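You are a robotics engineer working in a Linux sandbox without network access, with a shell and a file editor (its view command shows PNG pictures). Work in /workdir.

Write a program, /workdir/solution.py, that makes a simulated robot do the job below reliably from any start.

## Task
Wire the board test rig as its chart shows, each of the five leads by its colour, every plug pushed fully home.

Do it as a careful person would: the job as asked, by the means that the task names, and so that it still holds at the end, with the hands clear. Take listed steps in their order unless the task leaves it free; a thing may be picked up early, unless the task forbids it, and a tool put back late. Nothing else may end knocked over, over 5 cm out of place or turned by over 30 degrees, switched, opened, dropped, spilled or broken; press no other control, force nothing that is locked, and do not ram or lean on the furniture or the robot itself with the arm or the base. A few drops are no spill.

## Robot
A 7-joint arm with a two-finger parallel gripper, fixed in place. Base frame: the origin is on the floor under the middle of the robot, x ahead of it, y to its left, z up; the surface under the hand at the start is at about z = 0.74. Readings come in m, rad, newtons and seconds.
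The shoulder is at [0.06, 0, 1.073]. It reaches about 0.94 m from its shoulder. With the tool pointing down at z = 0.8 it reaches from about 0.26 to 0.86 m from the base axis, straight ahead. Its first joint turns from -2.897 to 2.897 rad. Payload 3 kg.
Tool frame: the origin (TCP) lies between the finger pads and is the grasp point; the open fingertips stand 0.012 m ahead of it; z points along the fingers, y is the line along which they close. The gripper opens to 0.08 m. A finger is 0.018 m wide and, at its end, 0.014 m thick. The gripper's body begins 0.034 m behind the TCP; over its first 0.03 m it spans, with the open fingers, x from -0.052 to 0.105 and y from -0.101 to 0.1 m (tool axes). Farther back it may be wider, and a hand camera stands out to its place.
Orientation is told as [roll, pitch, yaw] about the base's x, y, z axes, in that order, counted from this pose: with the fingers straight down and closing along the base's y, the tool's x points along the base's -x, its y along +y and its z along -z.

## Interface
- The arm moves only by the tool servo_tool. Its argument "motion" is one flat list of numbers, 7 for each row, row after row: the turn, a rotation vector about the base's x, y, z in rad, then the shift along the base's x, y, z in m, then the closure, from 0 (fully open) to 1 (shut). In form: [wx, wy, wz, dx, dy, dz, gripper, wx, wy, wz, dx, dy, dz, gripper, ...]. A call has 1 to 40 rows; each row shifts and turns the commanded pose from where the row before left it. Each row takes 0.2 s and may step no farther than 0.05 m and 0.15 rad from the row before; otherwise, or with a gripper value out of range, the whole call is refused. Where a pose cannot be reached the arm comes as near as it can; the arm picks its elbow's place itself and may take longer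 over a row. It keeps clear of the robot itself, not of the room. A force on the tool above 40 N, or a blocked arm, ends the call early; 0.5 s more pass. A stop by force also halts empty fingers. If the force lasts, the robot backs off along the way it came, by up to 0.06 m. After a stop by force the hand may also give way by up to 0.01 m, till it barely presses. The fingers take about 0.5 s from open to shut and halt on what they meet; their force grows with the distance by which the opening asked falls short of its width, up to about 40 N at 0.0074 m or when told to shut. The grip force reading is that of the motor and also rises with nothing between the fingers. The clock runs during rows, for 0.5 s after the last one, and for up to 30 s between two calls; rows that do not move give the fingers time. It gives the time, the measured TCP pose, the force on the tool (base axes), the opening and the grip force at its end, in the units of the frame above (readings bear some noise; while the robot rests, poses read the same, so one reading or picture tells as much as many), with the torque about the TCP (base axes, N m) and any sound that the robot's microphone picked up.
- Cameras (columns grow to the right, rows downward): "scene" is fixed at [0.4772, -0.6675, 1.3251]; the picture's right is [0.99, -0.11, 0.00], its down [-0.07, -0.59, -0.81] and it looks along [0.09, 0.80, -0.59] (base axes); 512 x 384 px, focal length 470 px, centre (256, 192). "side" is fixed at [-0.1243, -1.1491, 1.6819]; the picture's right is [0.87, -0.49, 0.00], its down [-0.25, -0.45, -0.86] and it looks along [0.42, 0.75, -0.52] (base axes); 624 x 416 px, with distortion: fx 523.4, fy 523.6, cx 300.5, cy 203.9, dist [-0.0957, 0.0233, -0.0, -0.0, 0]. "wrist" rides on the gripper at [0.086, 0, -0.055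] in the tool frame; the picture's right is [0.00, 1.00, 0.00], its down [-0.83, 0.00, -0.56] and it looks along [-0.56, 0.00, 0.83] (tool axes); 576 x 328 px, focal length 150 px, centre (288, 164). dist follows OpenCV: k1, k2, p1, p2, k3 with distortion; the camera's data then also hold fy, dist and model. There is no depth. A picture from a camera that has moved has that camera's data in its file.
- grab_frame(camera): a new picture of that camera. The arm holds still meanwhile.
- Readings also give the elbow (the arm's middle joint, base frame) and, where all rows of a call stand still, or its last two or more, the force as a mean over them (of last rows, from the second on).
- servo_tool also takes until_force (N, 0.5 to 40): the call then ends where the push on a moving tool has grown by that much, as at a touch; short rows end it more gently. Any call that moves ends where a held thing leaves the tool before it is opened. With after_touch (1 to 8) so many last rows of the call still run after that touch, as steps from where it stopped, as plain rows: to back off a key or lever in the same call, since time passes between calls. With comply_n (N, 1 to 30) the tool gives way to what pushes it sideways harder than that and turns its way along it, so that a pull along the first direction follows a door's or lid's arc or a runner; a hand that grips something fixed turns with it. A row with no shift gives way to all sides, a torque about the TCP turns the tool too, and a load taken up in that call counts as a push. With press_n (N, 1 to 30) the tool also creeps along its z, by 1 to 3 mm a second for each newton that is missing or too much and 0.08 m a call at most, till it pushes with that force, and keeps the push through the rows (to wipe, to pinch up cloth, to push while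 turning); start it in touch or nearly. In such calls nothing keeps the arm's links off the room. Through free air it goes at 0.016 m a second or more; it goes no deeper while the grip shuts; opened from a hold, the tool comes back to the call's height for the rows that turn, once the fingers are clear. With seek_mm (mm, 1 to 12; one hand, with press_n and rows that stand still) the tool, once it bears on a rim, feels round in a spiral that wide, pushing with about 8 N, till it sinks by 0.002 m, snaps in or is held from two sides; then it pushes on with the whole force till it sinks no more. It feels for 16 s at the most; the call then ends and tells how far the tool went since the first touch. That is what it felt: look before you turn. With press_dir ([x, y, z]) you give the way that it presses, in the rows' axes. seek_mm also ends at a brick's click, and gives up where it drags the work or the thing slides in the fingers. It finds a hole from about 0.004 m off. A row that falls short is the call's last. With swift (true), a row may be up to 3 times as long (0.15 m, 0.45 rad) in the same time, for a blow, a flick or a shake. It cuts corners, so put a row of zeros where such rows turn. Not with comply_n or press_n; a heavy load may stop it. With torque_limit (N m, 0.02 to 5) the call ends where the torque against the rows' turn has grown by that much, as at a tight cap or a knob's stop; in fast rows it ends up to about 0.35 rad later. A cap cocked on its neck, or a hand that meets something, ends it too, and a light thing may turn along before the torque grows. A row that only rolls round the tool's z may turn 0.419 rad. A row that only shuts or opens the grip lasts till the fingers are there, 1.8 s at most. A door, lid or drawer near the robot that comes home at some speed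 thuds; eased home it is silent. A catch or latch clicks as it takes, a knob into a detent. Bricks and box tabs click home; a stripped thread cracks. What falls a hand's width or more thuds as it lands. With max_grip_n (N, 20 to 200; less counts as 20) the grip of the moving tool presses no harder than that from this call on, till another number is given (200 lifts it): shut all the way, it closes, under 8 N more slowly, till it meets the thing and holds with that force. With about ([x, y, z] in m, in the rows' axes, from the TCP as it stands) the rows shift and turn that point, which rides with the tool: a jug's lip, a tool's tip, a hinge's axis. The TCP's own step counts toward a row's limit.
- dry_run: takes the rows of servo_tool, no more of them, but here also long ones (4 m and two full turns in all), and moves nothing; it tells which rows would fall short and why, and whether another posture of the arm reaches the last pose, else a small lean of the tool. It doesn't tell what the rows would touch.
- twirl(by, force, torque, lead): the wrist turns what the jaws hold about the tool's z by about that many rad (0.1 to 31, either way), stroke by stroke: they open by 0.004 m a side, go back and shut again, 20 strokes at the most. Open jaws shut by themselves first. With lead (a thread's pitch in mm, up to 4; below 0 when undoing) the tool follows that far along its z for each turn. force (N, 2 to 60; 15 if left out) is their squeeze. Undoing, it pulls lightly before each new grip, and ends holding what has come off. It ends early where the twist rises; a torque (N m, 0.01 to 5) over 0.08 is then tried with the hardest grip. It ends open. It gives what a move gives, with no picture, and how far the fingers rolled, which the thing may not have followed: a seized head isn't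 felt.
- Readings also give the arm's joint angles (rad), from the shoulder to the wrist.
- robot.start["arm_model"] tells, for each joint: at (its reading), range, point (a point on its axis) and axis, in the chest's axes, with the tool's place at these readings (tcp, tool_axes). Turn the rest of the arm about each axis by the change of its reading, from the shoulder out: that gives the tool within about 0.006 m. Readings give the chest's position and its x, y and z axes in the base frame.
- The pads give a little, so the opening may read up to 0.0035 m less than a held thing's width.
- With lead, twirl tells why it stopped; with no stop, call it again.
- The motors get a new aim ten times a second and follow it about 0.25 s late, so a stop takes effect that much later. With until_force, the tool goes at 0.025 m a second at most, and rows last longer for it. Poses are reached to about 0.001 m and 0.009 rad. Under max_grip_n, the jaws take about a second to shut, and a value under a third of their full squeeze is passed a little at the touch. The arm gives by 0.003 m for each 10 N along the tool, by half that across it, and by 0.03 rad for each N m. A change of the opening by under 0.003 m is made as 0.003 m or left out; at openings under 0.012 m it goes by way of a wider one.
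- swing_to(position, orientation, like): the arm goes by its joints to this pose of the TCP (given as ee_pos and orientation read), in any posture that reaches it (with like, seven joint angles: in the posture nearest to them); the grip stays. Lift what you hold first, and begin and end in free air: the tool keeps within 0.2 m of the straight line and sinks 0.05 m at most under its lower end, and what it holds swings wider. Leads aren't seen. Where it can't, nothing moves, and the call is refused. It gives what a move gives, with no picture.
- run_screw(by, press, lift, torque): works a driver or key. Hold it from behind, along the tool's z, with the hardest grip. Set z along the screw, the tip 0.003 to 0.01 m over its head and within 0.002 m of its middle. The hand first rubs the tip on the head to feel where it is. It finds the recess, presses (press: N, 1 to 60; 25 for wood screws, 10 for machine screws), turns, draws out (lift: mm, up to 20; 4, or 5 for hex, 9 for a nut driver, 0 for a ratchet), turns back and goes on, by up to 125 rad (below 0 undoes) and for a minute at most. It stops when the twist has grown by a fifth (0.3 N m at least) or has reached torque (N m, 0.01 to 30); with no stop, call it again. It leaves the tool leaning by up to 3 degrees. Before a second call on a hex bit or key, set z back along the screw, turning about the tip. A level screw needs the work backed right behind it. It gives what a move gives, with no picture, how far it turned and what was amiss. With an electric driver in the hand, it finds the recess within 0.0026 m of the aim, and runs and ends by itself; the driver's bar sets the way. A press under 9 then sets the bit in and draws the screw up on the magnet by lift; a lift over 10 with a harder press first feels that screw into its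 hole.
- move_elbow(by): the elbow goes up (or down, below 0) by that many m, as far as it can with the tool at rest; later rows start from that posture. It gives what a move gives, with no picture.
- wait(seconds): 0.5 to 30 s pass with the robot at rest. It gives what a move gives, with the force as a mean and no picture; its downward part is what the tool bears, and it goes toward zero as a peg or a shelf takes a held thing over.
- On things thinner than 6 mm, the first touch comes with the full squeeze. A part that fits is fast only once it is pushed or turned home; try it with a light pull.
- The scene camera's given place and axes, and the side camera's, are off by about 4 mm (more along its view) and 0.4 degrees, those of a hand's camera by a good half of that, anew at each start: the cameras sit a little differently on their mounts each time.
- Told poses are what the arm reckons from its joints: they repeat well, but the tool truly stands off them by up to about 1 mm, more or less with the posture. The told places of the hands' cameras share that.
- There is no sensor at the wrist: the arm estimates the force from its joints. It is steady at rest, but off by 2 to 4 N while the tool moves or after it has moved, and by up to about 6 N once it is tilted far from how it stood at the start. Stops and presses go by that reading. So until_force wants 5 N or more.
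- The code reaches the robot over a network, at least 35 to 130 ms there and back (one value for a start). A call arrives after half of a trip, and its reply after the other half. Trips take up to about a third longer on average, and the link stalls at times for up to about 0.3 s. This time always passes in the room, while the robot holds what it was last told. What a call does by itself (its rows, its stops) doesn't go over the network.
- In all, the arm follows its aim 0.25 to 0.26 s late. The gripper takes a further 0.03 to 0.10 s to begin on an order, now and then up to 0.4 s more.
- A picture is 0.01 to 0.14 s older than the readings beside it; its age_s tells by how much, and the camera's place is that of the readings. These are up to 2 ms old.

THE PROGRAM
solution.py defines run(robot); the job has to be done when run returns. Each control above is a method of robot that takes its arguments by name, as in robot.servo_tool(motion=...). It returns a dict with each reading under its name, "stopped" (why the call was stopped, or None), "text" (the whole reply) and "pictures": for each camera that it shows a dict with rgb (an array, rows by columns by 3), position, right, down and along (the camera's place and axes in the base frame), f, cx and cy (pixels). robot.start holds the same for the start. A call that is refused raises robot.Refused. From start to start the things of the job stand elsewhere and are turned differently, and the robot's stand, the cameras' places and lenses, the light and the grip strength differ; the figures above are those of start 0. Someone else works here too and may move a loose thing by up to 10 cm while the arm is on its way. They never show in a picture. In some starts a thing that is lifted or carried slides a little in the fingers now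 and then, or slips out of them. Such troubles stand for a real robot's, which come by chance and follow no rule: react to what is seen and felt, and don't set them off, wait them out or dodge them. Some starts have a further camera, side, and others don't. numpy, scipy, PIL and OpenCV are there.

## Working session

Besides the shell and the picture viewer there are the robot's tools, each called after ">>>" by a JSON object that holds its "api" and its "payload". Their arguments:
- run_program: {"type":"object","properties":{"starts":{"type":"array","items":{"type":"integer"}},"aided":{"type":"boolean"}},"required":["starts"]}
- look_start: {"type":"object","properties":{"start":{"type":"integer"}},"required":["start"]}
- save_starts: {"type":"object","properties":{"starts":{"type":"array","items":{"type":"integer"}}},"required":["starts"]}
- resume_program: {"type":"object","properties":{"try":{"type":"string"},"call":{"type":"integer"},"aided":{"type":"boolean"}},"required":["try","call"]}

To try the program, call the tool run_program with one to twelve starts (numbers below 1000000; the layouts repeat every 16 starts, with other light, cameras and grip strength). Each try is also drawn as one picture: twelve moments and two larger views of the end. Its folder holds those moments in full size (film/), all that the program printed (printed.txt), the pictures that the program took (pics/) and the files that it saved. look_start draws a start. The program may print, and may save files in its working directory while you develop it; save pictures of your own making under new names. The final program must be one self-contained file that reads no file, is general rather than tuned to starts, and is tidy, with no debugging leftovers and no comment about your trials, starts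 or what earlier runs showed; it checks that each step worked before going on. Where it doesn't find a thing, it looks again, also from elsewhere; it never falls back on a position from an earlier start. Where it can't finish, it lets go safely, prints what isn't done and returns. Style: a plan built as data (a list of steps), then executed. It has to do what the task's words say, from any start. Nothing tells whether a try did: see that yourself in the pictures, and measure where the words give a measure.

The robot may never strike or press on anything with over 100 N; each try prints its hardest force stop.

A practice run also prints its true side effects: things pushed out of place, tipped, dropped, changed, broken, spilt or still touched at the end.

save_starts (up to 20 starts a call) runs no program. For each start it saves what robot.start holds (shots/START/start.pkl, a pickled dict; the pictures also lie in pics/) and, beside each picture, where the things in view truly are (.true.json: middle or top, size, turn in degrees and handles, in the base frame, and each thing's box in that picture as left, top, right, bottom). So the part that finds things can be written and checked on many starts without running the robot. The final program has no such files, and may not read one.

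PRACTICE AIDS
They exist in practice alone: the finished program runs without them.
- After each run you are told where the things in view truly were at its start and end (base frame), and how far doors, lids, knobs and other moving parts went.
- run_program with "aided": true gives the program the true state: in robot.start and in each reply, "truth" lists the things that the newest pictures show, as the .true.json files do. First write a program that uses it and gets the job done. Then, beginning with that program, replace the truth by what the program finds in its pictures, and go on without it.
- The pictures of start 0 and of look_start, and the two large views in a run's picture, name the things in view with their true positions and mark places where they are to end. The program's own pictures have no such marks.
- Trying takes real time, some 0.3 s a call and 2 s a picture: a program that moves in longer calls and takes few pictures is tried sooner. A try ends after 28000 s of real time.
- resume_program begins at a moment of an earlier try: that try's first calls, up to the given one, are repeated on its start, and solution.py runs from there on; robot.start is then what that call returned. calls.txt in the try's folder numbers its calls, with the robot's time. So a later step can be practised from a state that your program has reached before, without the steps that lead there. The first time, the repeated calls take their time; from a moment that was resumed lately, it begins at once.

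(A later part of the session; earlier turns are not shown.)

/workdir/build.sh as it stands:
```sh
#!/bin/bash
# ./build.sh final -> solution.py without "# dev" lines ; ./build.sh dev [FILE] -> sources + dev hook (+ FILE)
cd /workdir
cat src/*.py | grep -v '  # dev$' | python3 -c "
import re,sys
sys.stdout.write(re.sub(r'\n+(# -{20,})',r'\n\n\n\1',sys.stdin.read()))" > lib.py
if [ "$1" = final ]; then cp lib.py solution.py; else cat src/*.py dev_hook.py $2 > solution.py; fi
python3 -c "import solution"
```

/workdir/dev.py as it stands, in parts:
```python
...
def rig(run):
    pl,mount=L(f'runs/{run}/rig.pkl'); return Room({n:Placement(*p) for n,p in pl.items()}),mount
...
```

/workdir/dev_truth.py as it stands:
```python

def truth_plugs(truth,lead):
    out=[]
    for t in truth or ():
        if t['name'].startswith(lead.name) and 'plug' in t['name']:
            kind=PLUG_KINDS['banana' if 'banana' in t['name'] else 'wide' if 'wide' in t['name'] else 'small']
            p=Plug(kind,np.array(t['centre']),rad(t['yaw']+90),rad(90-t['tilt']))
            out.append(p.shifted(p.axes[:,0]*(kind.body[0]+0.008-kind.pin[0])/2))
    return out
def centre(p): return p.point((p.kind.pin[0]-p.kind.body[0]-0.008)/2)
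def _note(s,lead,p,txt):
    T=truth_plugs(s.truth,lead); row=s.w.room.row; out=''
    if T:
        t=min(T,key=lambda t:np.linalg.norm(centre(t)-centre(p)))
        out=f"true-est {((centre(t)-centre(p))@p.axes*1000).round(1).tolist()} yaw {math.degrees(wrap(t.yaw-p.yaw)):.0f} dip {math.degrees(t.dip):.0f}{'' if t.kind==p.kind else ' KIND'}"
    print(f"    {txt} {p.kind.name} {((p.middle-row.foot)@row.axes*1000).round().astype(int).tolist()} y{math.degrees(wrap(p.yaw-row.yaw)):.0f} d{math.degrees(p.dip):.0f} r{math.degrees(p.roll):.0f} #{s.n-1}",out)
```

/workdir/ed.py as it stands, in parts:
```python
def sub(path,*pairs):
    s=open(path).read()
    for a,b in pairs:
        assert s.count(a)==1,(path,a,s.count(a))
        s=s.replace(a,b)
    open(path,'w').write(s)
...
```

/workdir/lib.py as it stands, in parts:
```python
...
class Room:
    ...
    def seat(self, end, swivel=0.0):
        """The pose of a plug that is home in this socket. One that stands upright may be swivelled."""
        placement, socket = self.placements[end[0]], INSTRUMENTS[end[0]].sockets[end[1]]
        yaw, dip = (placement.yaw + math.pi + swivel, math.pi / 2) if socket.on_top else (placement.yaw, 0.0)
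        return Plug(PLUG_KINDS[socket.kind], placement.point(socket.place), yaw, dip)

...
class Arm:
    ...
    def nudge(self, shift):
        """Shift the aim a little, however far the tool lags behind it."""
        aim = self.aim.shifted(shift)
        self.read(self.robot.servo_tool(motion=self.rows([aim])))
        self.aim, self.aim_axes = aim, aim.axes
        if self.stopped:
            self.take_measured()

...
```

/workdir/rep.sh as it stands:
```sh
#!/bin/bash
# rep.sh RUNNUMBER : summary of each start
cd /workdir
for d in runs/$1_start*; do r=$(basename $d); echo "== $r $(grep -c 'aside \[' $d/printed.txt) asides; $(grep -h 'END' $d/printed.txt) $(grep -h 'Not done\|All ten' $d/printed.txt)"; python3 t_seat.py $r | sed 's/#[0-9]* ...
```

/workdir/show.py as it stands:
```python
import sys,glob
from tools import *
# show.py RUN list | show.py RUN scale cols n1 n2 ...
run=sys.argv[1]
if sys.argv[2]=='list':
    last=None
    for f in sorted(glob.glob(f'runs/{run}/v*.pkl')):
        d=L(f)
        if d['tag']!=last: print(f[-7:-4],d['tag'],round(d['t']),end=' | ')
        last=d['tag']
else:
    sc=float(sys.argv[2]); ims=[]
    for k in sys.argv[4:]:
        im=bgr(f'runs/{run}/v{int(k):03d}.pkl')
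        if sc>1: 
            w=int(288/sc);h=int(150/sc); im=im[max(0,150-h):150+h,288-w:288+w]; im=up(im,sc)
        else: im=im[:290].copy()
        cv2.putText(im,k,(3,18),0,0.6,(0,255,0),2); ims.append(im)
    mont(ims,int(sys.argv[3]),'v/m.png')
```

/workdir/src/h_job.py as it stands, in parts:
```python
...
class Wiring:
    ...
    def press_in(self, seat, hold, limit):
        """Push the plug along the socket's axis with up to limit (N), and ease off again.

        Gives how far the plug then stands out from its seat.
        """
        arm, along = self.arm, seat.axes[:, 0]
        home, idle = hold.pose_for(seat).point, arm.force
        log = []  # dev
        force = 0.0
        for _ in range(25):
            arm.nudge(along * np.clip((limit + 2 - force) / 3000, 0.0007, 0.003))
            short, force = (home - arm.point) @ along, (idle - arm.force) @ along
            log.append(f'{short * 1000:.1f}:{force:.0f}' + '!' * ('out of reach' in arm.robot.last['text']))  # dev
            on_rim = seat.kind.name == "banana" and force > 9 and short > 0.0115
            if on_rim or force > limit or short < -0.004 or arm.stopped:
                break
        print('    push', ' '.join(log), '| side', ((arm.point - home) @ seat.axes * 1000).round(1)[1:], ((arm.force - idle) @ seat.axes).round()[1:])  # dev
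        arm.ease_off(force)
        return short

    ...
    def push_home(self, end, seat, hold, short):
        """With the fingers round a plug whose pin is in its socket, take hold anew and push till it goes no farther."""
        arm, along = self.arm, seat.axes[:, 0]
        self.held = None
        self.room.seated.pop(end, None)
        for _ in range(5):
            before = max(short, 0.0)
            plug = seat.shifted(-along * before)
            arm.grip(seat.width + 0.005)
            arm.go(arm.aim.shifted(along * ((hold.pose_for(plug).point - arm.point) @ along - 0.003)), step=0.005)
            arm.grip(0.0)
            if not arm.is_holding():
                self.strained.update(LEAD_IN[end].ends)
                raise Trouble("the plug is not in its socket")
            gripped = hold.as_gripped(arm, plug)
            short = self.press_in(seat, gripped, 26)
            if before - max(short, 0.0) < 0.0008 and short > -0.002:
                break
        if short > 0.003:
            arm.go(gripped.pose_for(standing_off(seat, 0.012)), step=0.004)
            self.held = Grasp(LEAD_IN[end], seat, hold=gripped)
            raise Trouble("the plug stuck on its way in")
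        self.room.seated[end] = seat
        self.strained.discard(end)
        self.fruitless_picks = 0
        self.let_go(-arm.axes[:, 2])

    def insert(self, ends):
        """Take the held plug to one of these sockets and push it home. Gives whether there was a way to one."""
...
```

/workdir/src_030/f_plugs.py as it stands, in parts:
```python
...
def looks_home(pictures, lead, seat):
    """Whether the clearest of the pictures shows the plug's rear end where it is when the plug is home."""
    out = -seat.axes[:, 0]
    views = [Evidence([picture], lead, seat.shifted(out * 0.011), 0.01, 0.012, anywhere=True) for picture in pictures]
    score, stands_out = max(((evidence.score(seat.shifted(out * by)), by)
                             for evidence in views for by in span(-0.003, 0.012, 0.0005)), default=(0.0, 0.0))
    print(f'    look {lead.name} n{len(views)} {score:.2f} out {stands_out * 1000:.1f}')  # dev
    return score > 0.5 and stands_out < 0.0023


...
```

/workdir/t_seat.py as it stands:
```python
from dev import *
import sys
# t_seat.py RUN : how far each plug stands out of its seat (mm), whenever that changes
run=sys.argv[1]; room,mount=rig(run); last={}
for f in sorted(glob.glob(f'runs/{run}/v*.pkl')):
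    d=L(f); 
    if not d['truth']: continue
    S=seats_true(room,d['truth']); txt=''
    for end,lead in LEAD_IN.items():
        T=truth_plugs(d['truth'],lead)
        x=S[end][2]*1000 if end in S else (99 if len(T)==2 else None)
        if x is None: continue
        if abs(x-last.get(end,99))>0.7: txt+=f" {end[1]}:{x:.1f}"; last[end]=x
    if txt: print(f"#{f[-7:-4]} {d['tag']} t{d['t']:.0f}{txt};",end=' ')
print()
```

View /workdir/v/m.png

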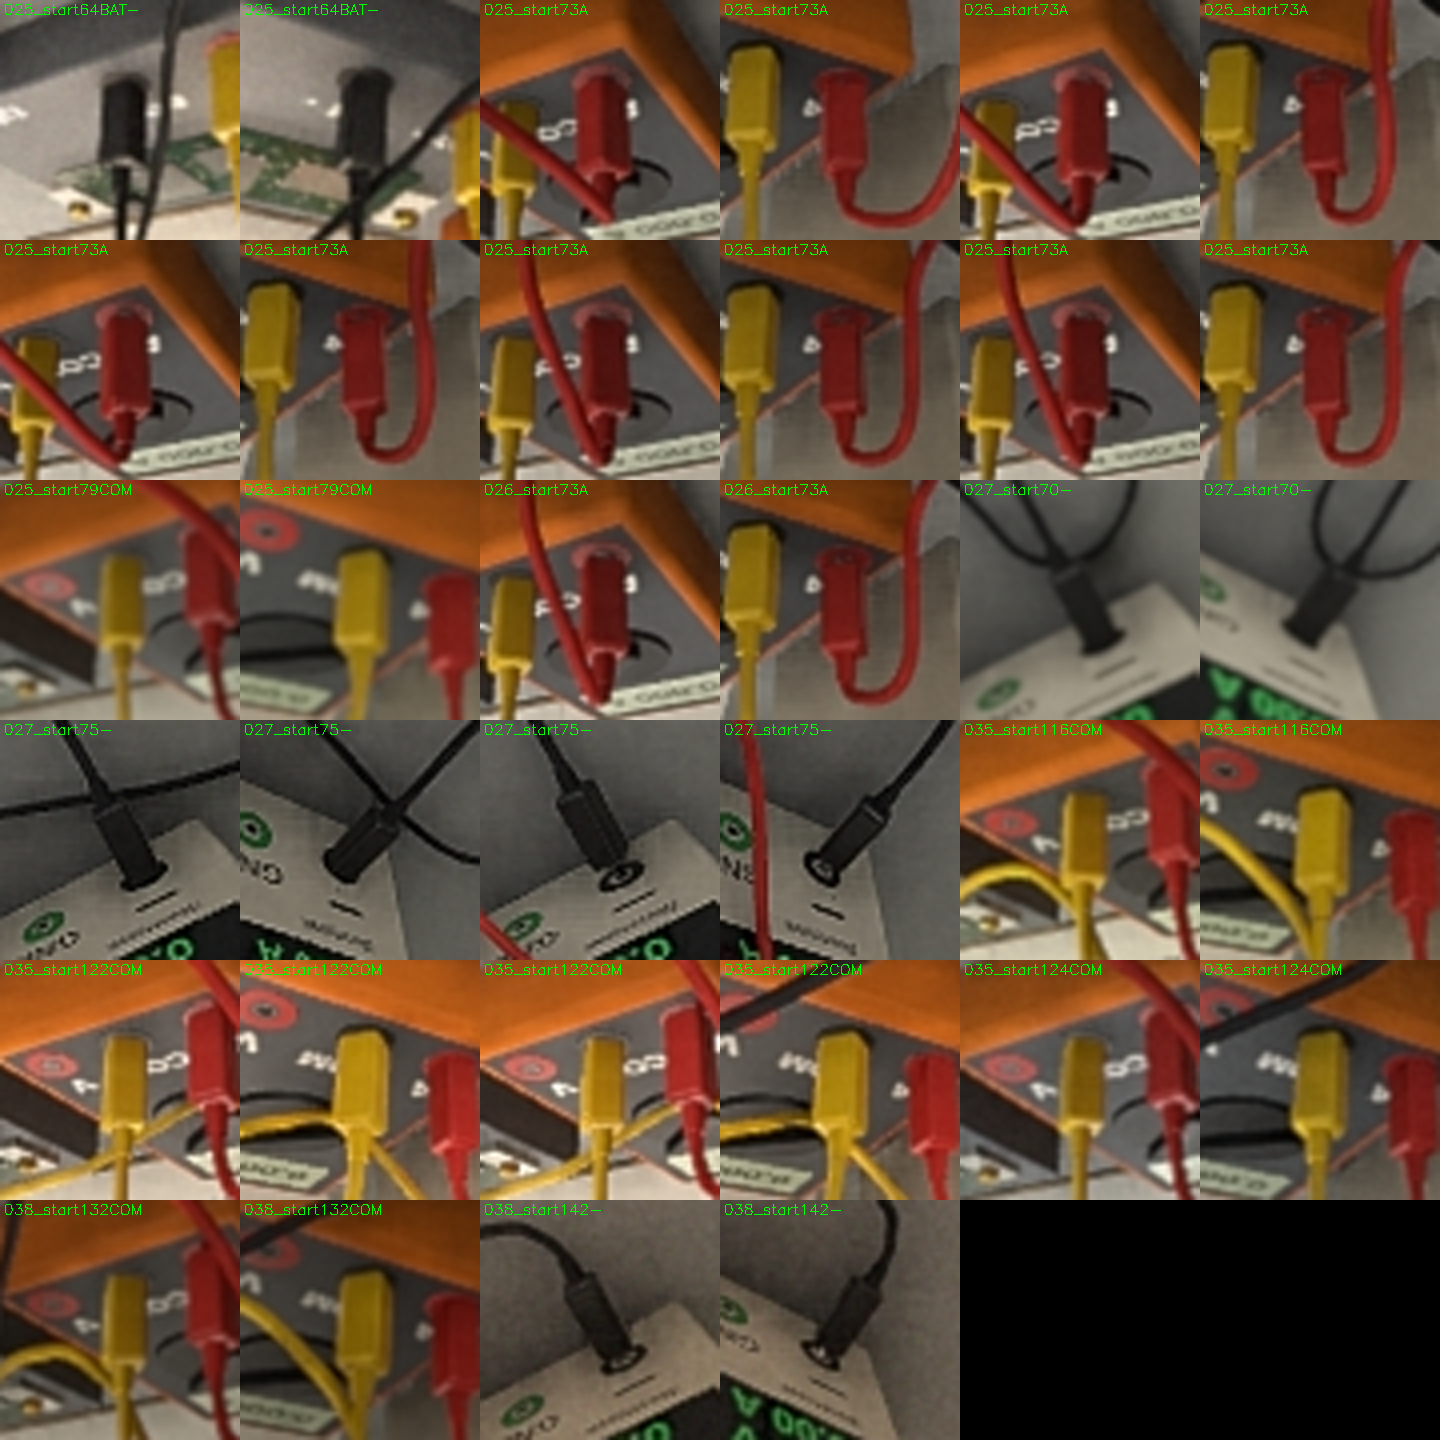

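```bash
cd /workdir && python3 show.py 038_start142 1 2 198 199 201 203 204 207
```

```text
(no output)
```

View /workdir/v/m.png

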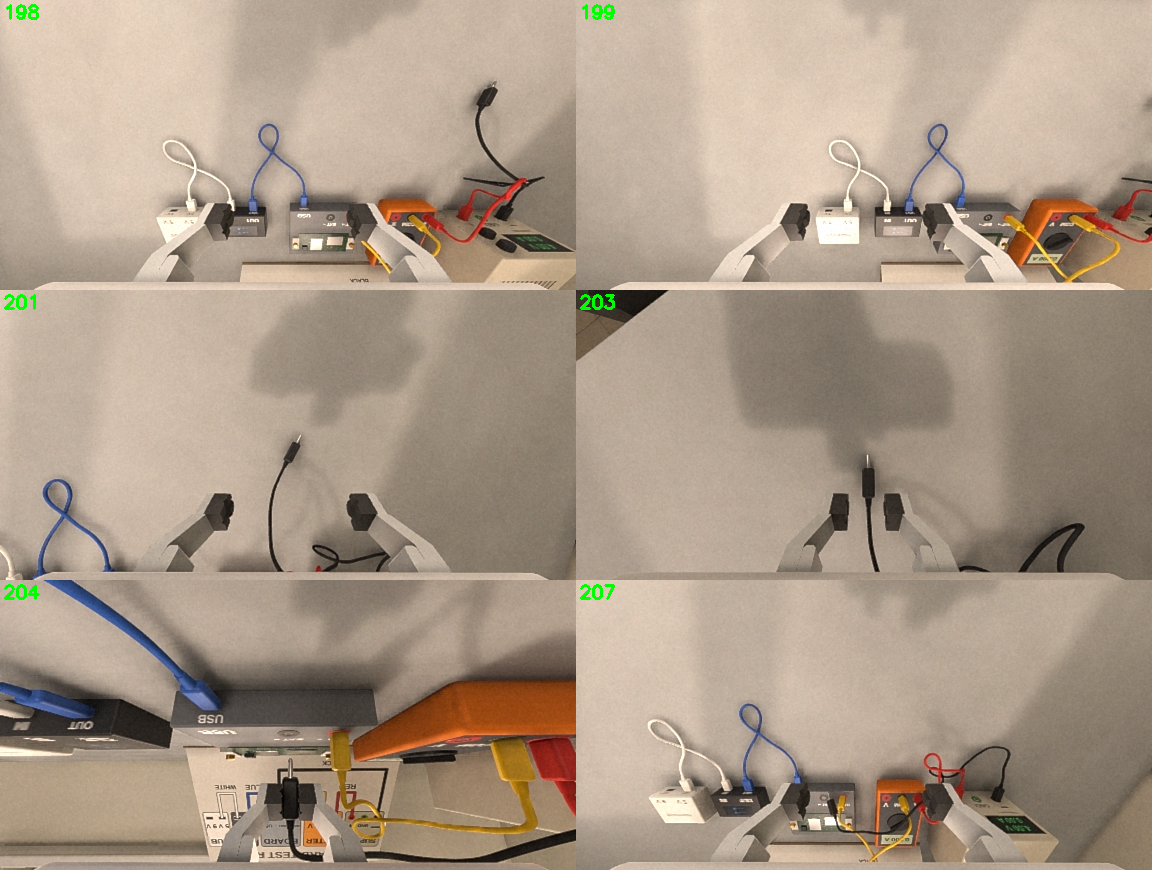

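```bash
cd /workdir && python3 - <<'E'
from ed import sub
sub('src/h_job.py',
('''        force = 0.0
        for _ in range(25):
            arm.nudge(along * np.clip((limit + 2 - force) / 3000, 0.0007, 0.003))
            short, force = (home - arm.point) @ along, (idle - arm.force) @ along
''','''        short, force = (home - arm.point) @ along, 0.0
        for _ in range(25):
            arm.nudge(along * np.clip((limit + 2 - force) / 3000, 0.0007, 0.003))
            before, short, force = short, (home - arm.point) @ along, (idle - arm.force) @ along
'''),
('''            on_rim = seat.kind.name == "banana" and force > 9 and short > 0.0115
            if on_rim or force''','''            missed = force > 9 and short > (0.008 if before - short < 0.0003 else 0.0115)
            if missed and seat.kind.name == "banana" or force'''),
('''        for _ in range(5):
            before = max(short, 0.0)''','''        for pushes in range(1, 6):
            before = max(short, 0.0)'''),
('''        self.strained.discard(end)
        self.fruitless_picks = 0
''','''        self.strained.discard(end)
        if pushes > 2 or short > 0.0012:
            self.strained.add(end)
        self.fruitless_picks = 0
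'''))
sub('src/f_plugs.py',('stands_out < 0.0023','stands_out < (0.0013 if seat.kind.name == "banana" else 0.0023)'))
E
sed -n '/def press_in/,/def insert/p' src/h_job.py; ./build.sh dev
```

```text
    def press_in(self, seat, hold, limit):
        """Push the plug along the socket's axis with up to limit (N), and ease off again.

        Gives how far the plug then stands out from its seat.
        """
        arm, along = self.arm, seat.axes[:, 0]
        home, idle = hold.pose_for(seat).point, arm.force
        log = []  # dev
        short, force = (home - arm.point) @ along, 0.0
        for _ in range(25):
            arm.nudge(along * np.clip((limit + 2 - force) / 3000, 0.0007, 0.003))
            before, short, force = short, (home - arm.point) @ along, (idle - arm.force) @ along
            log.append(f'{short * 1000:.1f}:{force:.0f}' + '!' * ('out of reach' in arm.robot.last['text']))  # dev
            missed = force > 9 and short > (0.008 if before - short < 0.0003 else 0.0115)
            if missed and seat.kind.name == "banana" or force > limit or short < -0.004 or arm.stopped:
                break
        print('    push', ' '.join(log), '| side', ((arm.point - home) @ seat.axes * 1000).round(1)[1:], ((arm.force - idle) @ seat.axes).round()[1:])  # dev
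        arm.ease_off(force)
        return short

    def feel_in(self, seat, hold):
        """Feel for the socket and push the pin into it. Gives how far the plug still stands out."""
        for left, above in PROBES:
            trial = seat.shifted(seat.axes @ (0.0, left * MM, above * MM))
            self.arm.settle(hold.pose_for(standing_off(trial, 0.003)))
            short = self.press_in(trial, hold, 21)
            if seat.kind.pin[0] - short > min(seat.kind.pin[0] - 0.002, 0.0065):
                return short
            self.arm.go(hold.pose_for(standing_off(trial, 0.003)), step=0.005)
        self.arm.go(hold.pose_for(standing_off(seat, 0.012)), step=0.005)
        raise Trouble("the plug did not go in")

    def push_home(self, end, seat, hold, short):
        """With the fingers round a plug whose pin is in its socket, take hold anew and push till it goes no farther."""
        arm, along = self.arm, seat.axes[:, 0]
        self.held = None
        self.room.seated.pop(end, None)
        for pushes in range(1, 6):
            before = max(short, 0.0)
            plug = seat.shifted(-along * before)
            arm.grip(seat.width + 0.005)
            arm.go(arm.aim.shifted(along * ((hold.pose_for(plug).point - arm.point) @ along - 0.003)), step=0.005)
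            arm.grip(0.0)
            if not arm.is_holding():
                self.strained.update(LEAD_IN[end].ends)
                raise Trouble("the plug is not in its socket")
            gripped = hold.as_gripped(arm, plug)
            short = self.press_in(seat, gripped, 26)
            if before - max(short, 0.0) < 0.0008 and short > -0.002:
                break
        if short > 0.003:
            arm.go(gripped.pose_for(standing_off(seat, 0.012)), step=0.004)
            self.held = Grasp(LEAD_IN[end], seat, hold=gripped)
            raise Trouble("the plug stuck on its way in")
        self.room.seated[end] = seat
        self.strained.discard(end)
        if pushes > 2 or short > 0.0012:
            self.strained.add(end)
        self.fruitless_picks = 0
        self.let_go(-arm.axes[:, 2])

    def insert(self, ends):
```

>>> {"api": "run_program", "payload": {"starts": [158,137,138,143,136,130], "aided": true}}

```text
start 158: the program ran to its end; ended at 1930 s after 1477 calls; force stops 0; side effects: none; picture: runs/041_start158/film.png
truly, at the start (base frame, m): red test lead middle [0.239, 0.538, 0.743]; red banana plug middle [0.321, 0.481, 0.746], turned -112.0 degrees; red banana plug middle [0.337, 0.52, 0.746], turned -112.0 degrees; yellow test lead middle [0.499, 0.29, 0.743]; yellow banana plug middle [0.395, 0.279, 0.746], turned 85.0 degrees; yellow banana plug middle [0.399, 0.32, 0.746], turned 85.0 degrees; black test lead middle [0.382, 0.531, 0.742]; black banana plug middle [0.491, 0.422, 0.746], turned -110.0 degrees; black banana plug middle [0.506, 0.462, 0.746], turned -110.0 degrees; white usb lead middle [0.643, 0.198, 0.742]; white wide usb plug middle [0.548, 0.216, 0.744], turned 68.0 degrees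; white small usb plug middle [0.559, 0.239, 0.744], turned 78.0 degrees; blue usb lead middle [0.732, 0.232, 0.742]; blue wide usb plug middle [0.651, 0.293, 0.744], turned 41.0 degrees; blue small usb plug middle [0.683, 0.321, 0.744], turned 41.0 degrees
truly, at the end (base frame, m): red test lead middle [0.385, 0.592, 0.784]; red banana plug middle [0.376, 0.662, 0.766], turned -45.0 degrees; red banana plug middle [0.434, 0.602, 0.787], turned 135.0 degrees; yellow test lead middle [0.529, 0.581, 0.836]; yellow banana plug middle [0.455, 0.582, 0.787], turned -91.0 degrees; yellow banana plug middle [0.54, 0.508, 0.779], turned 135.0 degrees; black test lead middle [0.398, 0.588, 0.781]; black banana plug middle [0.566, 0.481, 0.779], turned -135.0 degrees; black banana plug middle [0.323, 0.715, 0.766], turned -44.0 degrees; white usb lead middle [0.681, 0.232, 0.747]; white wide usb plug middle [0.748, 0.274, 0.754], turned -45.0 degrees; white small usb plug middle [0.693, 0.329, 0.753], turned -45.0 degrees; blue usb lead middle [0.565, 0.325, 0.747]; blue wide usb plug middle [0.661, 0.36, 0.753], turned -45.0 degrees; blue small usb plug middle [0.583, 0.424, 0.753], turned -45.0 degrees
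                                                                                                                                                                                                                                                                                                                                                                                                                                                                                                                                                                                                                                                                                                                                                                                                                                                                                                                                                                                                                                                                                                                                                                                                                                                                                                                                                                                                                                                                                                                                                                                                                                                                                                                                                                                                                                                                                                                                                                                                                                                                                                                                                                                                                                                                                                                                                                                                                                                                                                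                                                                                                  .

start 137: the program ran to its end; ended at 2460 s after 1825 calls; force stops 1, the hardest at 40 N; side effects: none; picture: runs/041_start137/film.png
truly, at the start (base frame, m): red test lead middle [0.56, 0.336, 0.744]; red banana plug middle [0.523, 0.244, 0.746], turned 162.0 degrees; red banana plug middle [0.491, 0.281, 0.746], turned 117.0 degrees; yellow test lead middle [0.482, -0.093, 0.743]; yellow banana plug middle [0.482, 0.012, 0.746], turned -11.0 degrees; yellow banana plug middle [0.523, 0.003, 0.746], turned -11.0 degrees; black test lead middle [0.605, 0.244, 0.743]; black banana plug middle [0.581, 0.096, 0.746], turned 174.0 degrees; black banana plug middle [0.623, 0.092, 0.746], turned 179.0 degrees; white usb lead middle [0.51, -0.247, 0.742]; white wide usb plug middle [0.509, -0.15, 0.744], turned -12.0 degrees; white small usb plug middle [0.55, -0.159, 0.744], turned -12.0 degrees; blue usb lead middle [0.655, -0.328, 0.742]; blue wide usb plug middle [0.608, -0.239, 0.744], turned 19.0 degrees; blue small usb plug middle [0.648, -0.226, 0.744], turned 19.0 degrees
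truly, at the end (base frame, m): red test lead middle [0.621, 0.199, 0.782]; red banana plug middle [0.684, 0.252, 0.766], turned -89.0 degrees; red banana plug middle [0.683, 0.169, 0.787], turned 93.0 degrees; yellow test lead middle [0.732, 0.086, 0.842]; yellow banana plug middle [0.683, 0.14, 0.787], turned -135.0 degrees; yellow banana plug middle [0.691, 0.028, 0.779], turned 89.0 degrees; black test lead middle [0.619, 0.163, 0.773]; black banana plug middle [0.691, -0.01, 0.779], turned 94.0 degrees; black banana plug middle [0.684, 0.328, 0.766], turned -90.0 degrees; white usb lead middle [0.591, -0.261, 0.747]; white wide usb plug middle [0.673, -0.285, 0.754], turned -90.0 degrees; white small usb plug middle [0.672, -0.207, 0.753], turned -90.0 degrees; blue usb lead middle [0.586, -0.128, 0.747]; blue wide usb plug middle [0.673, -0.163, 0.753], turned -90.0 degrees; blue small usb plug middle [0.662, -0.062, 0.753], turned -90.0 degrees
                                                                                                                                                                                                                                                                                                                                                                                                                                                                                                                                                                                                                                                                                                                                                                                                                                                                                                                                                                                                                                                                                                                                                                                                                                                                                                                                                                                                                                                                                       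                                                                                                                                                                                                                                                                                                                                                                                                                                                                                                                                                                                                                                                                                                                                                                                                                                                                                                                                                                                                                                                                                                           .

start 138: the simulator could not run this start; take another

start 143: the program ran to its end; ended at 2263 s after 1736 calls; force stops 0; side effects: none; picture: runs/041_start143/film.png
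truly, at the start (base frame, m): red test lead middle [0.47, 0.152, 0.743]; red banana plug middle [0.436, 0.058, 0.746], turned 173.0 degrees; red banana plug middle [0.478, 0.052, 0.746], turned 173.0 degrees; yellow test lead middle [0.594, -0.206, 0.743]; yellow banana plug middle [0.567, -0.124, 0.746], turned 31.0 degrees; yellow banana plug middle [0.603, -0.103, 0.746], turned 31.0 degrees; black test lead middle [0.617, 0.162, 0.742]; black banana plug middle [0.578, 0.021, 0.746], turned 161.0 degrees; black banana plug middle [0.618, 0.008, 0.746], turned 161.0 degrees; white usb lead middle [0.486, -0.323, 0.742]; white wide usb plug middle [0.493, -0.226, 0.744], turned -17.0 degrees; white small usb plug middle [0.533, -0.238, 0.744], turned -17.0 degrees; blue usb lead middle [0.611, -0.313, 0.742]; blue wide usb plug middle [0.636, -0.215, 0.744], turned -26.0 degrees; blue small usb plug middle [0.673, -0.234, 0.744], turned -26.0 degrees
truly, at the end (base frame, m): red test lead middle [0.631, 0.096, 0.777]; red banana plug middle [0.683, 0.069, 0.787], turned 92.0 degrees; red banana plug middle [0.684, 0.152, 0.766], turned -90.0 degrees; yellow test lead middle [0.681, -0.036, 0.796]; yellow banana plug middle [0.691, -0.072, 0.779], turned 89.0 degrees; yellow banana plug middle [0.683, 0.04, 0.787], turned 134.0 degrees; black test lead middle [0.646, 0.053, 0.78]; black banana plug middle [0.684, 0.228, 0.766], turned -90.0 degrees; black banana plug middle [0.691, -0.11, 0.779], turned 90.0 degrees; white usb lead middle [0.584, -0.346, 0.747]; white wide usb plug middle [0.673, -0.385, 0.754], turned -90.0 degrees; white small usb plug middle [0.672, -0.307, 0.753], turned -90.0 degrees; blue usb lead middle [0.581, -0.225, 0.747]; blue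 wide usb plug middle [0.673, -0.263, 0.753], turned -90.0 degrees; blue small usb plug middle [0.662, -0.162, 0.753], turned -89.0 degrees
                                                                                                                                                                                                                                                                                                                                                                                                                                                                                                                                                                                                                                                                                                                                                                                                                                                                                                                                                                                                                                                                                                                                                                                                                                                                                                                                                                                                                                                                                                                                                                                                                                                                                                                                                                                                                                                                                                                                                                                                                                                                                                                                                                                                                                                                                                                                                    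                                                                                                                                                                                                                                              .

start 136: the program ran to its end; ended at 1624 s after 1345 calls; force stops 0; side effects: none; picture: runs/041_start136/film.png
truly, at the start (base frame, m): red test lead middle [0.577, 0.176, 0.743]; red banana plug middle [0.529, 0.088, 0.746], turned 163.0 degrees; red banana plug middle [0.569, 0.076, 0.746], turned 163.0 degrees; yellow test lead middle [0.475, -0.109, 0.743]; yellow banana plug middle [0.439, -0.01, 0.746], turned 8.0 degrees; yellow banana plug middle [0.481, -0.004, 0.746], turned 8.0 degrees; black test lead middle [0.623, 0.066, 0.742]; black banana plug middle [0.592, -0.083, 0.746], turned 176.0 degrees; black banana plug middle [0.634, -0.086, 0.746], turned 176.0 degrees; white usb lead middle [0.532, -0.429, 0.742]; white wide usb plug middle [0.523, -0.332, 0.744], turned -7.0 degrees; white small usb plug middle [0.565, -0.338, 0.744], turned -7.0 degrees; blue usb lead middle [0.606, -0.408, 0.742]; blue wide usb plug middle [0.614, -0.307, 0.744], turned -17.0 degrees; blue small usb plug middle [0.655, -0.319, 0.744], turned -17.0 degrees
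truly, at the end (base frame, m): red test lead middle [0.649, 0.087, 0.785]; red banana plug middle [0.684, 0.152, 0.766], turned -90.0 degrees; red banana plug middle [0.683, 0.069, 0.787], turned 90.0 degrees; yellow test lead middle [0.733, -0.014, 0.84]; yellow banana plug middle [0.683, 0.04, 0.787], turned -137.0 degrees; yellow banana plug middle [0.691, -0.072, 0.779], turned 90.0 degrees; black test lead middle [0.649, 0.08, 0.782]; black banana plug middle [0.691, -0.11, 0.779], turned 90.0 degrees; black banana plug middle [0.684, 0.228, 0.766], turned -90.0 degrees; white usb lead middle [0.591, -0.36, 0.747]; white wide usb plug middle [0.673, -0.385, 0.754], turned -90.0 degrees; white small usb plug middle [0.672, -0.307, 0.753], turned -90.0 degrees; blue usb lead middle [0.58, -0.219, 0.747]; blue wide usb plug middle [0.673, -0.263, 0.753], turned -90.0 degrees; blue small usb plug middle [0.662, -0.162, 0.753], turned -90.0 degrees
                                                                                                                                                                                                                                                                                                                                                                                                                                                                                                                                                                                                                                                                                                                                                                                                                                                                                                                                                                                                                                                                                                                                                                                                                                                                                                                                                                                                                                                                                         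                                                                                                                                                                                                                                                                                                                                                                                                                                                                                                                                                                                                                                                                                                                                                                                                                                                                                                                                                                                                                                                                                                         .

start 130: the simulator could not run this start; take another
```

```bash
cd /workdir && ./rep.sh 041 | cut -c1-700
```

```text
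== 041_start130 6 asides;  
t748 -:-0.2; t872 +:-0.2; t963 A:-0.1; t1245 BAT+:0.0; 
== 041_start136 4 asides; END 1623.6  All ten plugs are home.
t262 -:-0.4; t382 +:-0.3; t537 A:-0.3; t724 BAT+:0.0; t820 COM:-0.3; t986 OUT:0.3; t1064 USB:0.6; t1260 IN:0.3; t1349 5V:0.3; t1555 BAT-:0.0; 
Trouble in step ('connect', 'blue', 0, 1): the fingers did not get down beside the plug
Trouble in step ('connect', 'white', 0, 1): the fingers did not get down beside the plug
== 041_start137 9 asides; END 2459.5  All ten plugs are home.
t272 -:0.3; t389 +:0.1; t543 A:-0.8; t789 BAT+:-0.8; t874 COM:-0.8; t994 USB:0.7; t1073 OUT:0.5; t1437 IN:0.4; t1534 5V:0.6; t1775 -:99.0; t2201 -:0.3; t2392 BAT-:-0.8; 
Trouble in step ('connect', 'white', 0, 1): the fingers did not get down beside the plug
    [stop] 1320.3 stopped in row 2: the force on the tool passed its limit at  [-0.3, 0.8, 1.2] [0.4185, -0.2776, 0.7525]
Trouble in step ('connect_last', 'black'): the plug is no longer where it was
== 041_start138 4 asides;  
t255 -:-0.8; t380 +:-0.9; t467 A:-0.6; t592 BAT+:-0.2; 
Trouble in step ('connect', 'yellow', 1, 0): the plug is no longer where it was
Trouble in step ('connect', 'yellow', 1, 0): the plug did not go in
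    [stop] 1020.7 stopped in row 36: the force on the tool changed by as much  [-4.2, -2.1, 5.4] [0.4129, 0.3914, 0.7718]
    [stop] 1021.8 stopped in row 1: the force on the tool changed by as much a [-2.2, -2.3, 4.8] [0.413, 0.3917, 0.7713]
Trouble in step ('connect', 'yellow', 1, 0): the plug is no longer where it was
Trouble in step ('connect', 'yellow', 1, 0): the plug is no longer where it was
== 041_start143 11 asides; END 2262.8  All ten plugs are home.
t263 -:-0.7; t526 +:-0.7; t619 A:-0.6; t891 BAT+:-0.2; t1051 COM:-0.6; t1497 OUT:-0.2; t1681 USB:0.1; t1772 5V:-0.0; t2014 IN:-0.2; t2195 BAT-:-0.2; 
    [short] [2.0363 5.0672 0.1328] [ 0.  -0.3  0.3] [-0.557, 0.731, 0.202, 1.478, -0.129, 1.011, 0.454] clock: 1242.9
Trouble in step ('connect', 'blue', 0, 1): the arm fell short of its goal
== 041_start158 7 asides; END 1930.1  All ten plugs are home.
t270 -:-0.4; t466 +:-0.4; t758 A:-0.4; t896 BAT+:-0.4; t993 COM:-0.4; t1184 OUT:1.1; t1321 USB:0.1; t1508 IN:-0.7; t1607 5V:0.5; t1749 -:0.4; t1858 -:-0.4 BAT-:-0.4; 
```

```bash
cd /workdir && for r in 041_start130 041_start138 036_start123; do echo == $r; ls -la --time-style=full-iso runs/$r | grep -v "v[0-9]*.pkl" | cut -c24-; ls -la --time-style=full-iso runs/$r/v000.pkl $(ls runs/$r/v*.pkl | tail -2) | cut -c24-;  done; ls -la --time-style=full-iso runs/041_start1{58,37,43,36}/{v000.pkl,printed.txt} | cut -c24-; df -h /workdir | tail -1; du -sh runs; tail -12 runs/041_start130/printed.txt | cut -c1-170; echo; tail -75 runs/041_start138/printed.txt | grep -v "  push" | cut -c1-170
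```

```text
== 041_start130

ent   4096 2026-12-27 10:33:46.818104226 +0000 .
ent   4096 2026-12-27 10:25:16.670088453 +0000 ..
ent  65536 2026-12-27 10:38:57.838113843 +0000 .link
ent  20480 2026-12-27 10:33:46.812123099 +0000 pics
ent   6609 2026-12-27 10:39:44.130115274 +0000 printed.txt
ent    628 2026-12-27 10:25:43.938861770 +0000 rig.pkl
ent  96561 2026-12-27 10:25:16.673368702 +0000 solution.py
t 569855 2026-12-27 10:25:18.574096676 +0000 runs/041_start130/v000.pkl
t 569867 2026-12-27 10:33:37.380075879 +0000 runs/041_start130/v176.pkl
t 569866 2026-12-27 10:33:46.821238711 +0000 runs/041_start130/v177.pkl
== 041_start138

ent   4096 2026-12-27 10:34:16.742105152 +0000 .
ent   4096 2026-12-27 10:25:16.670088453 +0000 ..
ent  65536 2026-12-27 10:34:16.706105150 +0000 .link
ent  12288 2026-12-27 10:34:16.702105150 +0000 pics
ent   7004 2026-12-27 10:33:53.542104434 +0000 printed.txt
ent    628 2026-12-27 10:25:35.697456427 +0000 rig.pkl
ent  96561 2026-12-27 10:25:10.146677848 +0000 solution.py
t 569855 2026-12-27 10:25:11.942802749 +0000 runs/041_start138/v000.pkl
t 569865 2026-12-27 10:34:12.298105014 +0000 runs/041_start138/v147.pkl
t 569865 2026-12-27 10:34:16.744135371 +0000 runs/041_start138/v148.pkl
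== 036_start123

ent   4096 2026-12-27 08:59:10.917928734 +0000 .
ent   4096 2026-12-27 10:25:16.670088453 +0000 ..
ent  69632 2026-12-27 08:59:10.033928707 +0000 .link
ent  20480 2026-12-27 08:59:09.990253712 +0000 pics
ent   8442 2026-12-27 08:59:12.169928773 +0000 printed.txt
ent    628 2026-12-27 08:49:36.856810052 +0000 rig.pkl
ent  96191 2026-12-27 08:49:09.290465795 +0000 solution.py
t 569855 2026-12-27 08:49:11.006672253 +0000 runs/036_start123/v000.pkl
t 569864 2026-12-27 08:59:03.792226104 +0000 runs/036_start123/v209.pkl
t 569865 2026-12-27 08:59:10.949928735 +0000 runs/036_start123/v210.pkl
t  12255 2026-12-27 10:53:20.550140517 +0000 runs/041_start136/printed.txt
t 569855 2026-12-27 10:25:10.934886181 +0000 runs/041_start136/v000.pkl
t  14635 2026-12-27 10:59:47.778152489 +0000 runs/041_start137/printed.txt
t 569855 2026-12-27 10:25:18.666088515 +0000 runs/041_start137/v000.pkl
t  14708 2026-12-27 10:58:15.910149649 +0000 runs/041_start143/printed.txt
t 569855 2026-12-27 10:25:11.581110071 +0000 runs/041_start143/v000.pkl
t  12747 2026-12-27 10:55:38.146144771 +0000 runs/041_start158/printed.txt
t 569855 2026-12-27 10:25:11.451498919 +0000 runs/041_start158/v000.pkl
/dev/vda        252G   16G   66G  19% /
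14G	runs
    in hand 0.0114 BAT+ sw -0 banana [25, -113, 72] y180 d90 r0 #168 true-est [0.6, 0.3, 1.4] yaw -1 dip 88
    push 14.0:2 12.5:5 10.5:8 7.2:7 6.1:10 5.3:13 4.3:16 0.3:14 0.3:19 0.3:21 | side [-0.1 -1.4] [-0.  2.]
    push 0.3:3 0.2:8 0.1:13 -0.0:19 -0.1:24 -0.1:27 | side [-0.1  0.4] [1. 9.]
    find 0.97 banana [-79, -135, 11] y153 d14 r22 #175 true-est [0.6, 0.0, 0.1] yaw 32 dip 12
      try True 0 0
    hover 0.97 banana [-79, -135, 11] y153 d14 r22 #176 true-est [0.6, 0.0, 0.1] yaw 32 dip 12
    grip 0.0112 27.9
    in hand 0.0112 COM sw 45 banana [16, 1, 80] y-135 d90 r0 #177 true-est [-0.3, 0.7, -1.5] yaw 88 dip 86
    push 13.5:1 11.2:3 9.5:6 6.7:5 6.6:12 6.3:17 5.7:20 5.5:21 5.0:22 | side [0.  0.7] [-4.  5.]
    push 4.9:6 4.1:10 3.4:14 -0.9:12 -1.0:18 -1.0:23 -1.1:27 | side [0.3 0.2] [-4.  4.]
    push -0.0:6 -0.0:11 -0.1:16 -0.1:22 -0.2:26 -0.2:28 | side [0.3 0.2] [-8.  6.]
draw_out white 0.11 (-190, -340, 0) 1373.9

    in hand 0.0112 A sw 0 banana [17, 28, 79] y-180 d90 r0 #59 true-est [0.2, -0.7, 0.9] yaw -0 dip 88
set_aside black (-220, 90, 0) 462.4
    find 0.89 banana [-158, 54, 5] y-86 d0 r0 #66 true-est [0.6, 0.8, 0.5] yaw -0 dip 0
connect yellow 1 0 495.1
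    find 0.95 banana [-131, -139, 5] y51 d0 r0 #73 true-est [1.6, 0.1, 0.5] yaw -0 dip 0
    find 0.95 banana [-99, -166, 5] y51 d0 r0 #73 true-est [1.5, 0.1, 0.5] yaw -1 dip 0
      try True 0 0
    hover 0.90 banana [-99, -166, 5] y51 d0 r0 #74 true-est [1.5, 0.1, 0.5] yaw -1 dip 0
    touch 0.4
    grip 0.0112 32.7
    in hand 0.0112 BAT+ sw -0 banana [26, -111, 71] y180 d90 r0 #75 true-est [1.4, -1.0, 0.7] yaw -1 dip 89
    find 0.90 banana [-20, -154, 15] y168 d30 r-14 #82 true-est [0.4, -0.5, -0.2] yaw 19 dip 28
    shift grasp banana 0.0 skew 0.0 cov 0.0 -2 0 [14.    0.    7.65]
    hover 0.89 banana [-20, -154, 15] y168 d30 r-14 #83 true-est [0.4, -0.5, -0.2] yaw 19 dip 28
    grip 0.0153 32.5
    aside [-210.  -90.    6.] 0
    find 0.60 banana [-127, -100, 20] y139 d36 r-37 #90 true-est [1.3, -0.5, -8.1] yaw 28 dip 28
    find 0.45 banana [-123, -97, 18] y147 d44 r-18 #101 true-est [-9.3, -5.5, -16.2] yaw 24 dip 28
    find -0.25 banana [52, -104, 5] y34 d0 r0 #104 true-est [-28.9, 8.8, 33.5] yaw 146 dip 90
    find 0.94 banana [-36, -126, 14] y142 d22 r17 #107 true-est [1.6, -1.0, -0.6] yaw 49 dip 26
      try False 0 0
      try False 0 0
    shift grasp banana 0.0 skew 0.0 cov 0.0 -4 180 [-14.     0.     7.65]
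    hover -0.10 banana [-36, -126, 14] y142 d22 r17 #108 true-est [46.1, -0.3, 14.9] yaw 84 dip 15
Trouble in step ('connect', 'yellow', 1, 0): the plug is no longer where it was
connect yellow 1 0 792.7
    find 0.93 banana [-73, -92, 17] y136 d35 r5 #115 true-est [2.4, -4.0, -2.5] yaw 56 dip 25
      try True 0 0
    hover 0.86 banana [-73, -92, 17] y136 d35 r5 #116 true-est [0.5, -2.2, -5.2] yaw 53 dip 24
    grip 0.0106 32.8
    in hand 0.0106 COM sw 45 banana [16, 0, 80] y-135 d90 r0 #117 true-est [2.0, -0.2, -5.3] yaw 85 dip 75
Trouble in step ('connect', 'yellow', 1, 0): the plug did not go in
    aside [-150. -150.    6.] 0
    [stop] 1020.7 stopped in row 36: the force on the tool changed by as much  [-4.2, -2.1, 5.4] [0.4129, 0.3914, 0.7718]
    [stop] 1021.8 stopped in row 1: the force on the tool changed by as much a [-2.2, -2.3, 4.8] [0.413, 0.3917, 0.7713]
connect yellow 1 0 1032.0
    find 0.93 banana [-45, -164, 7] y173 d5 r11 #124 true-est [0.4, -0.1, 0.8] yaw -1 dip 0
      try False 0 0
      try False 0 0
    shift grasp banana 0.0 skew 0.0 cov 0.0 -5 0 [14.    0.    7.65]
    hover 0.83 banana [-45, -164, 7] y173 d5 r11 #125 true-est [0.4, -0.1, 0.8] yaw -1 dip 0
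    grip 0.0112 33.2
    aside [-210. -150.    6.] 0
    find 0.94 banana [-138, -146, 8] y142 d1 r-22 #132 true-est [0.0, -1.2, -0.5] yaw -1 dip 0
      try True 0 0
    hover 0.29 banana [-138, -146, 8] y142 d1 r-22 #133 true-est [-3.5, -5.2, -0.1] yaw -0 dip -5
Trouble in step ('connect', 'yellow', 1, 0): the plug is no longer where it was
connect yellow 1 0 1143.3
    find 0.91 banana [-119, -142, 9] y155 d-1 r4 #140 true-est [0.5, -0.8, 1.2] yaw -7 dip -4
      try True 0 0
    hover -0.31 banana [-119, -142, 9] y155 d-1 r4 #141 true-est [-20.6, 29.1, 0.2] yaw -43 dip -16
Trouble in step ('connect', 'yellow', 1, 0): the plug is no longer where it was
draw_out white 0.11 (-190, -340, 0) 1192.1
```

```bash
cd /workdir && nproc; free -g | head -2; python3 - <<'E'
from dev import *
for run,lo,hi in (('041_start138',76,149),('036_start123',196,211)):
    room,mount=rig(run); last=None
    for k in range(lo,hi):
        d=L(f'runs/{run}/v{k:03d}.pkl')
        T=[t for t in d['truth'] if t['name'].startswith('yellow')]
        s=' | '.join(str(((np.array(t['centre'])-room.row.foot)@room.row.axes*1000).round().astype(int).tolist())+(f" {t['yaw']:.0f} {t['tilt']:.0f}" if 'plug' in t['name'] else '') for t in T)
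        if k%2==0: print(k,round(d['t']),d['tag'],s)
E
python3 show.py 041_start138 1 2 80 82 88 105 122 138
```

```text
2
               total        used        free      shared  buff/cache   available
Mem:               3           0           2           0           1           3
76 592 find yellow [67, -133, 91] | [-23, -153, 13] 142 62 | [26, -111, 39] 135 0
78 600 find yellow [67, -133, 91] | [-23, -153, 13] 142 62 | [26, -111, 39] 135 0
80 611 find yellow [67, -133, 91] | [-23, -153, 13] 142 62 | [26, -111, 39] 135 0
82 620 find yellow [67, -133, 91] | [-23, -153, 13] 142 62 | [26, -111, 39] 135 0
84 659 find yellow [-41, -121, 99] | [-136, -98, 12] 118 62 | [26, -111, 39] 135 0
86 666 find yellow [-41, -121, 99] | [-136, -98, 12] 118 62 | [26, -111, 39] 135 0
88 677 find yellow [-41, -121, 99] | [-136, -98, 12] 118 62 | [26, -111, 39] 135 0
90 685 find yellow [-34, -122, 101] | [-124, -96, 13] 122 62 | [26, -111, 39] 135 0
92 695 find yellow [-34, -122, 101] | [-124, -96, 13] 122 62 | [26, -111, 39] 135 0
94 704 find yellow [-34, -122, 101] | [-124, -96, 13] 122 62 | [26, -111, 39] 135 0
96 712 find yellow [-34, -122, 101] | [-124, -96, 13] 122 62 | [26, -111, 39] 135 0
98 721 find yellow [-34, -122, 101] | [-124, -96, 13] 122 62 | [26, -111, 39] 135 0
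100 734 find yellow [-26, -129, 101] | [-105, -96, 12] 126 64 | [26, -111, 39] 135 0
102 744 find yellow [14, -145, 92] | [-69, -108, 10] 154 73 | [26, -111, 39] 135 0
104 752 find yellow [46, -141, 90] | [-39, -120, 10] 168 72 | [26, -111, 39] 135 0
106 764 find yellow [18, -146, 106] | [-39, -123, 12] 146 64 | [26, -111, 39] 135 0
108 777 hover yellow [-4, -144, 90] | [-73, -91, 9] -179 75 | [26, -111, 39] 135 0
110 802 find yellow [-7, -136, 96] | [-74, -91, 10] 171 70 | [26, -111, 39] 135 0
112 809 find yellow [-7, -136, 96] | [-74, -91, 10] 171 70 | [26, -111, 39] 135 0
114 821 find yellow [-3, -137, 96] | [-73, -90, 10] 170 70 | [26, -111, 39] 135 0
116 832 hover yellow [-8, -136, 100] | [-72, -91, 11] 144 66 | [26, -111, 39] 135 0
118 1037 find yellow [19, -161, 93] | [-48, -163, 8] 127 90 | [26, -111, 39] 134 0
120 1044 find yellow [19, -161, 93] | [-48, -163, 8] 127 90 | [26, -111, 39] 134 0
122 1055 find yellow [19, -161, 93] | [-48, -163, 8] 127 90 | [26, -111, 39] 134 0
124 1064 find yellow [19, -161, 93] | [-48, -163, 8] 127 90 | [26, -111, 39] 134 0
126 1099 find yellow [-33, -157, 87] | [-140, -144, 8] 96 90 | [26, -111, 39] 134 0
128 1107 find yellow [-33, -157, 87] | [-140, -144, 8] 96 90 | [26, -111, 39] 134 0
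130 1118 find yellow [-33, -157, 87] | [-140, -144, 8] 96 90 | [26, -111, 39] 134 0
132 1126 find yellow [-33, -157, 87] | [-140, -144, 8] 96 90 | [26, -111, 39] 134 0
134 1148 find yellow [-21, -156, 87] | [-122, -140, 10] 103 94 | [26, -111, 39] 134 0
136 1156 find yellow [-21, -156, 87] | [-122, -140, 10] 103 94 | [26, -111, 39] 134 0
138 1167 find yellow [-21, -156, 87] | [-122, -140, 10] 103 94 | [26, -111, 39] 134 0
140 1175 find yellow [-21, -156, 87] | [-122, -140, 10] 103 94 | [26, -111, 39] 134 0
142 1197 find white [-8, -159, 77] | [-114, -161, 7] 59 94 | [26, -111, 39] 134 0
144 1204 find white [-8, -159, 77] | [-114, -161, 7] 59 94 | [26, -111, 39] 134 0
146 1216 find white [-8, -159, 77] | [-114, -161, 7] 59 94 | [26, -111, 39] 134 0
148 1224 find white [-8, -159, 77] | [-114, -161, 7] 59 94 | [26, -111, 39] 134 0
196 1429 find white [65, -55, 104] | [17, 0, 47] -91 0 | [25, -112, 39] 135 0
198 1436 find white [65, -55, 104] | [17, 0, 47] -91 0 | [25, -112, 39] 135 0
200 1447 find white [65, -55, 104] | [17, 0, 47] -91 0 | [25, -112, 39] 135 0
202 1455 find white [65, -55, 104] | [17, 0, 47] -91 0 | [25, -112, 39] 135 0
204 1464 find blue [65, -55, 104] | [17, 0, 47] -91 0 | [25, -112, 39] 135 0
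206 1471 find blue [65, -55, 104] | [17, 0, 47] -91 0 | [25, -112, 39] 135 0
208 1485 find blue [65, -55, 104] | [17, 0, 47] -91 0 | [25, -112, 39] 135 0
210 1495 hover blue [65, -55, 104] | [17, 0, 47] -91 0 | [25, -112, 39] 135 0
```

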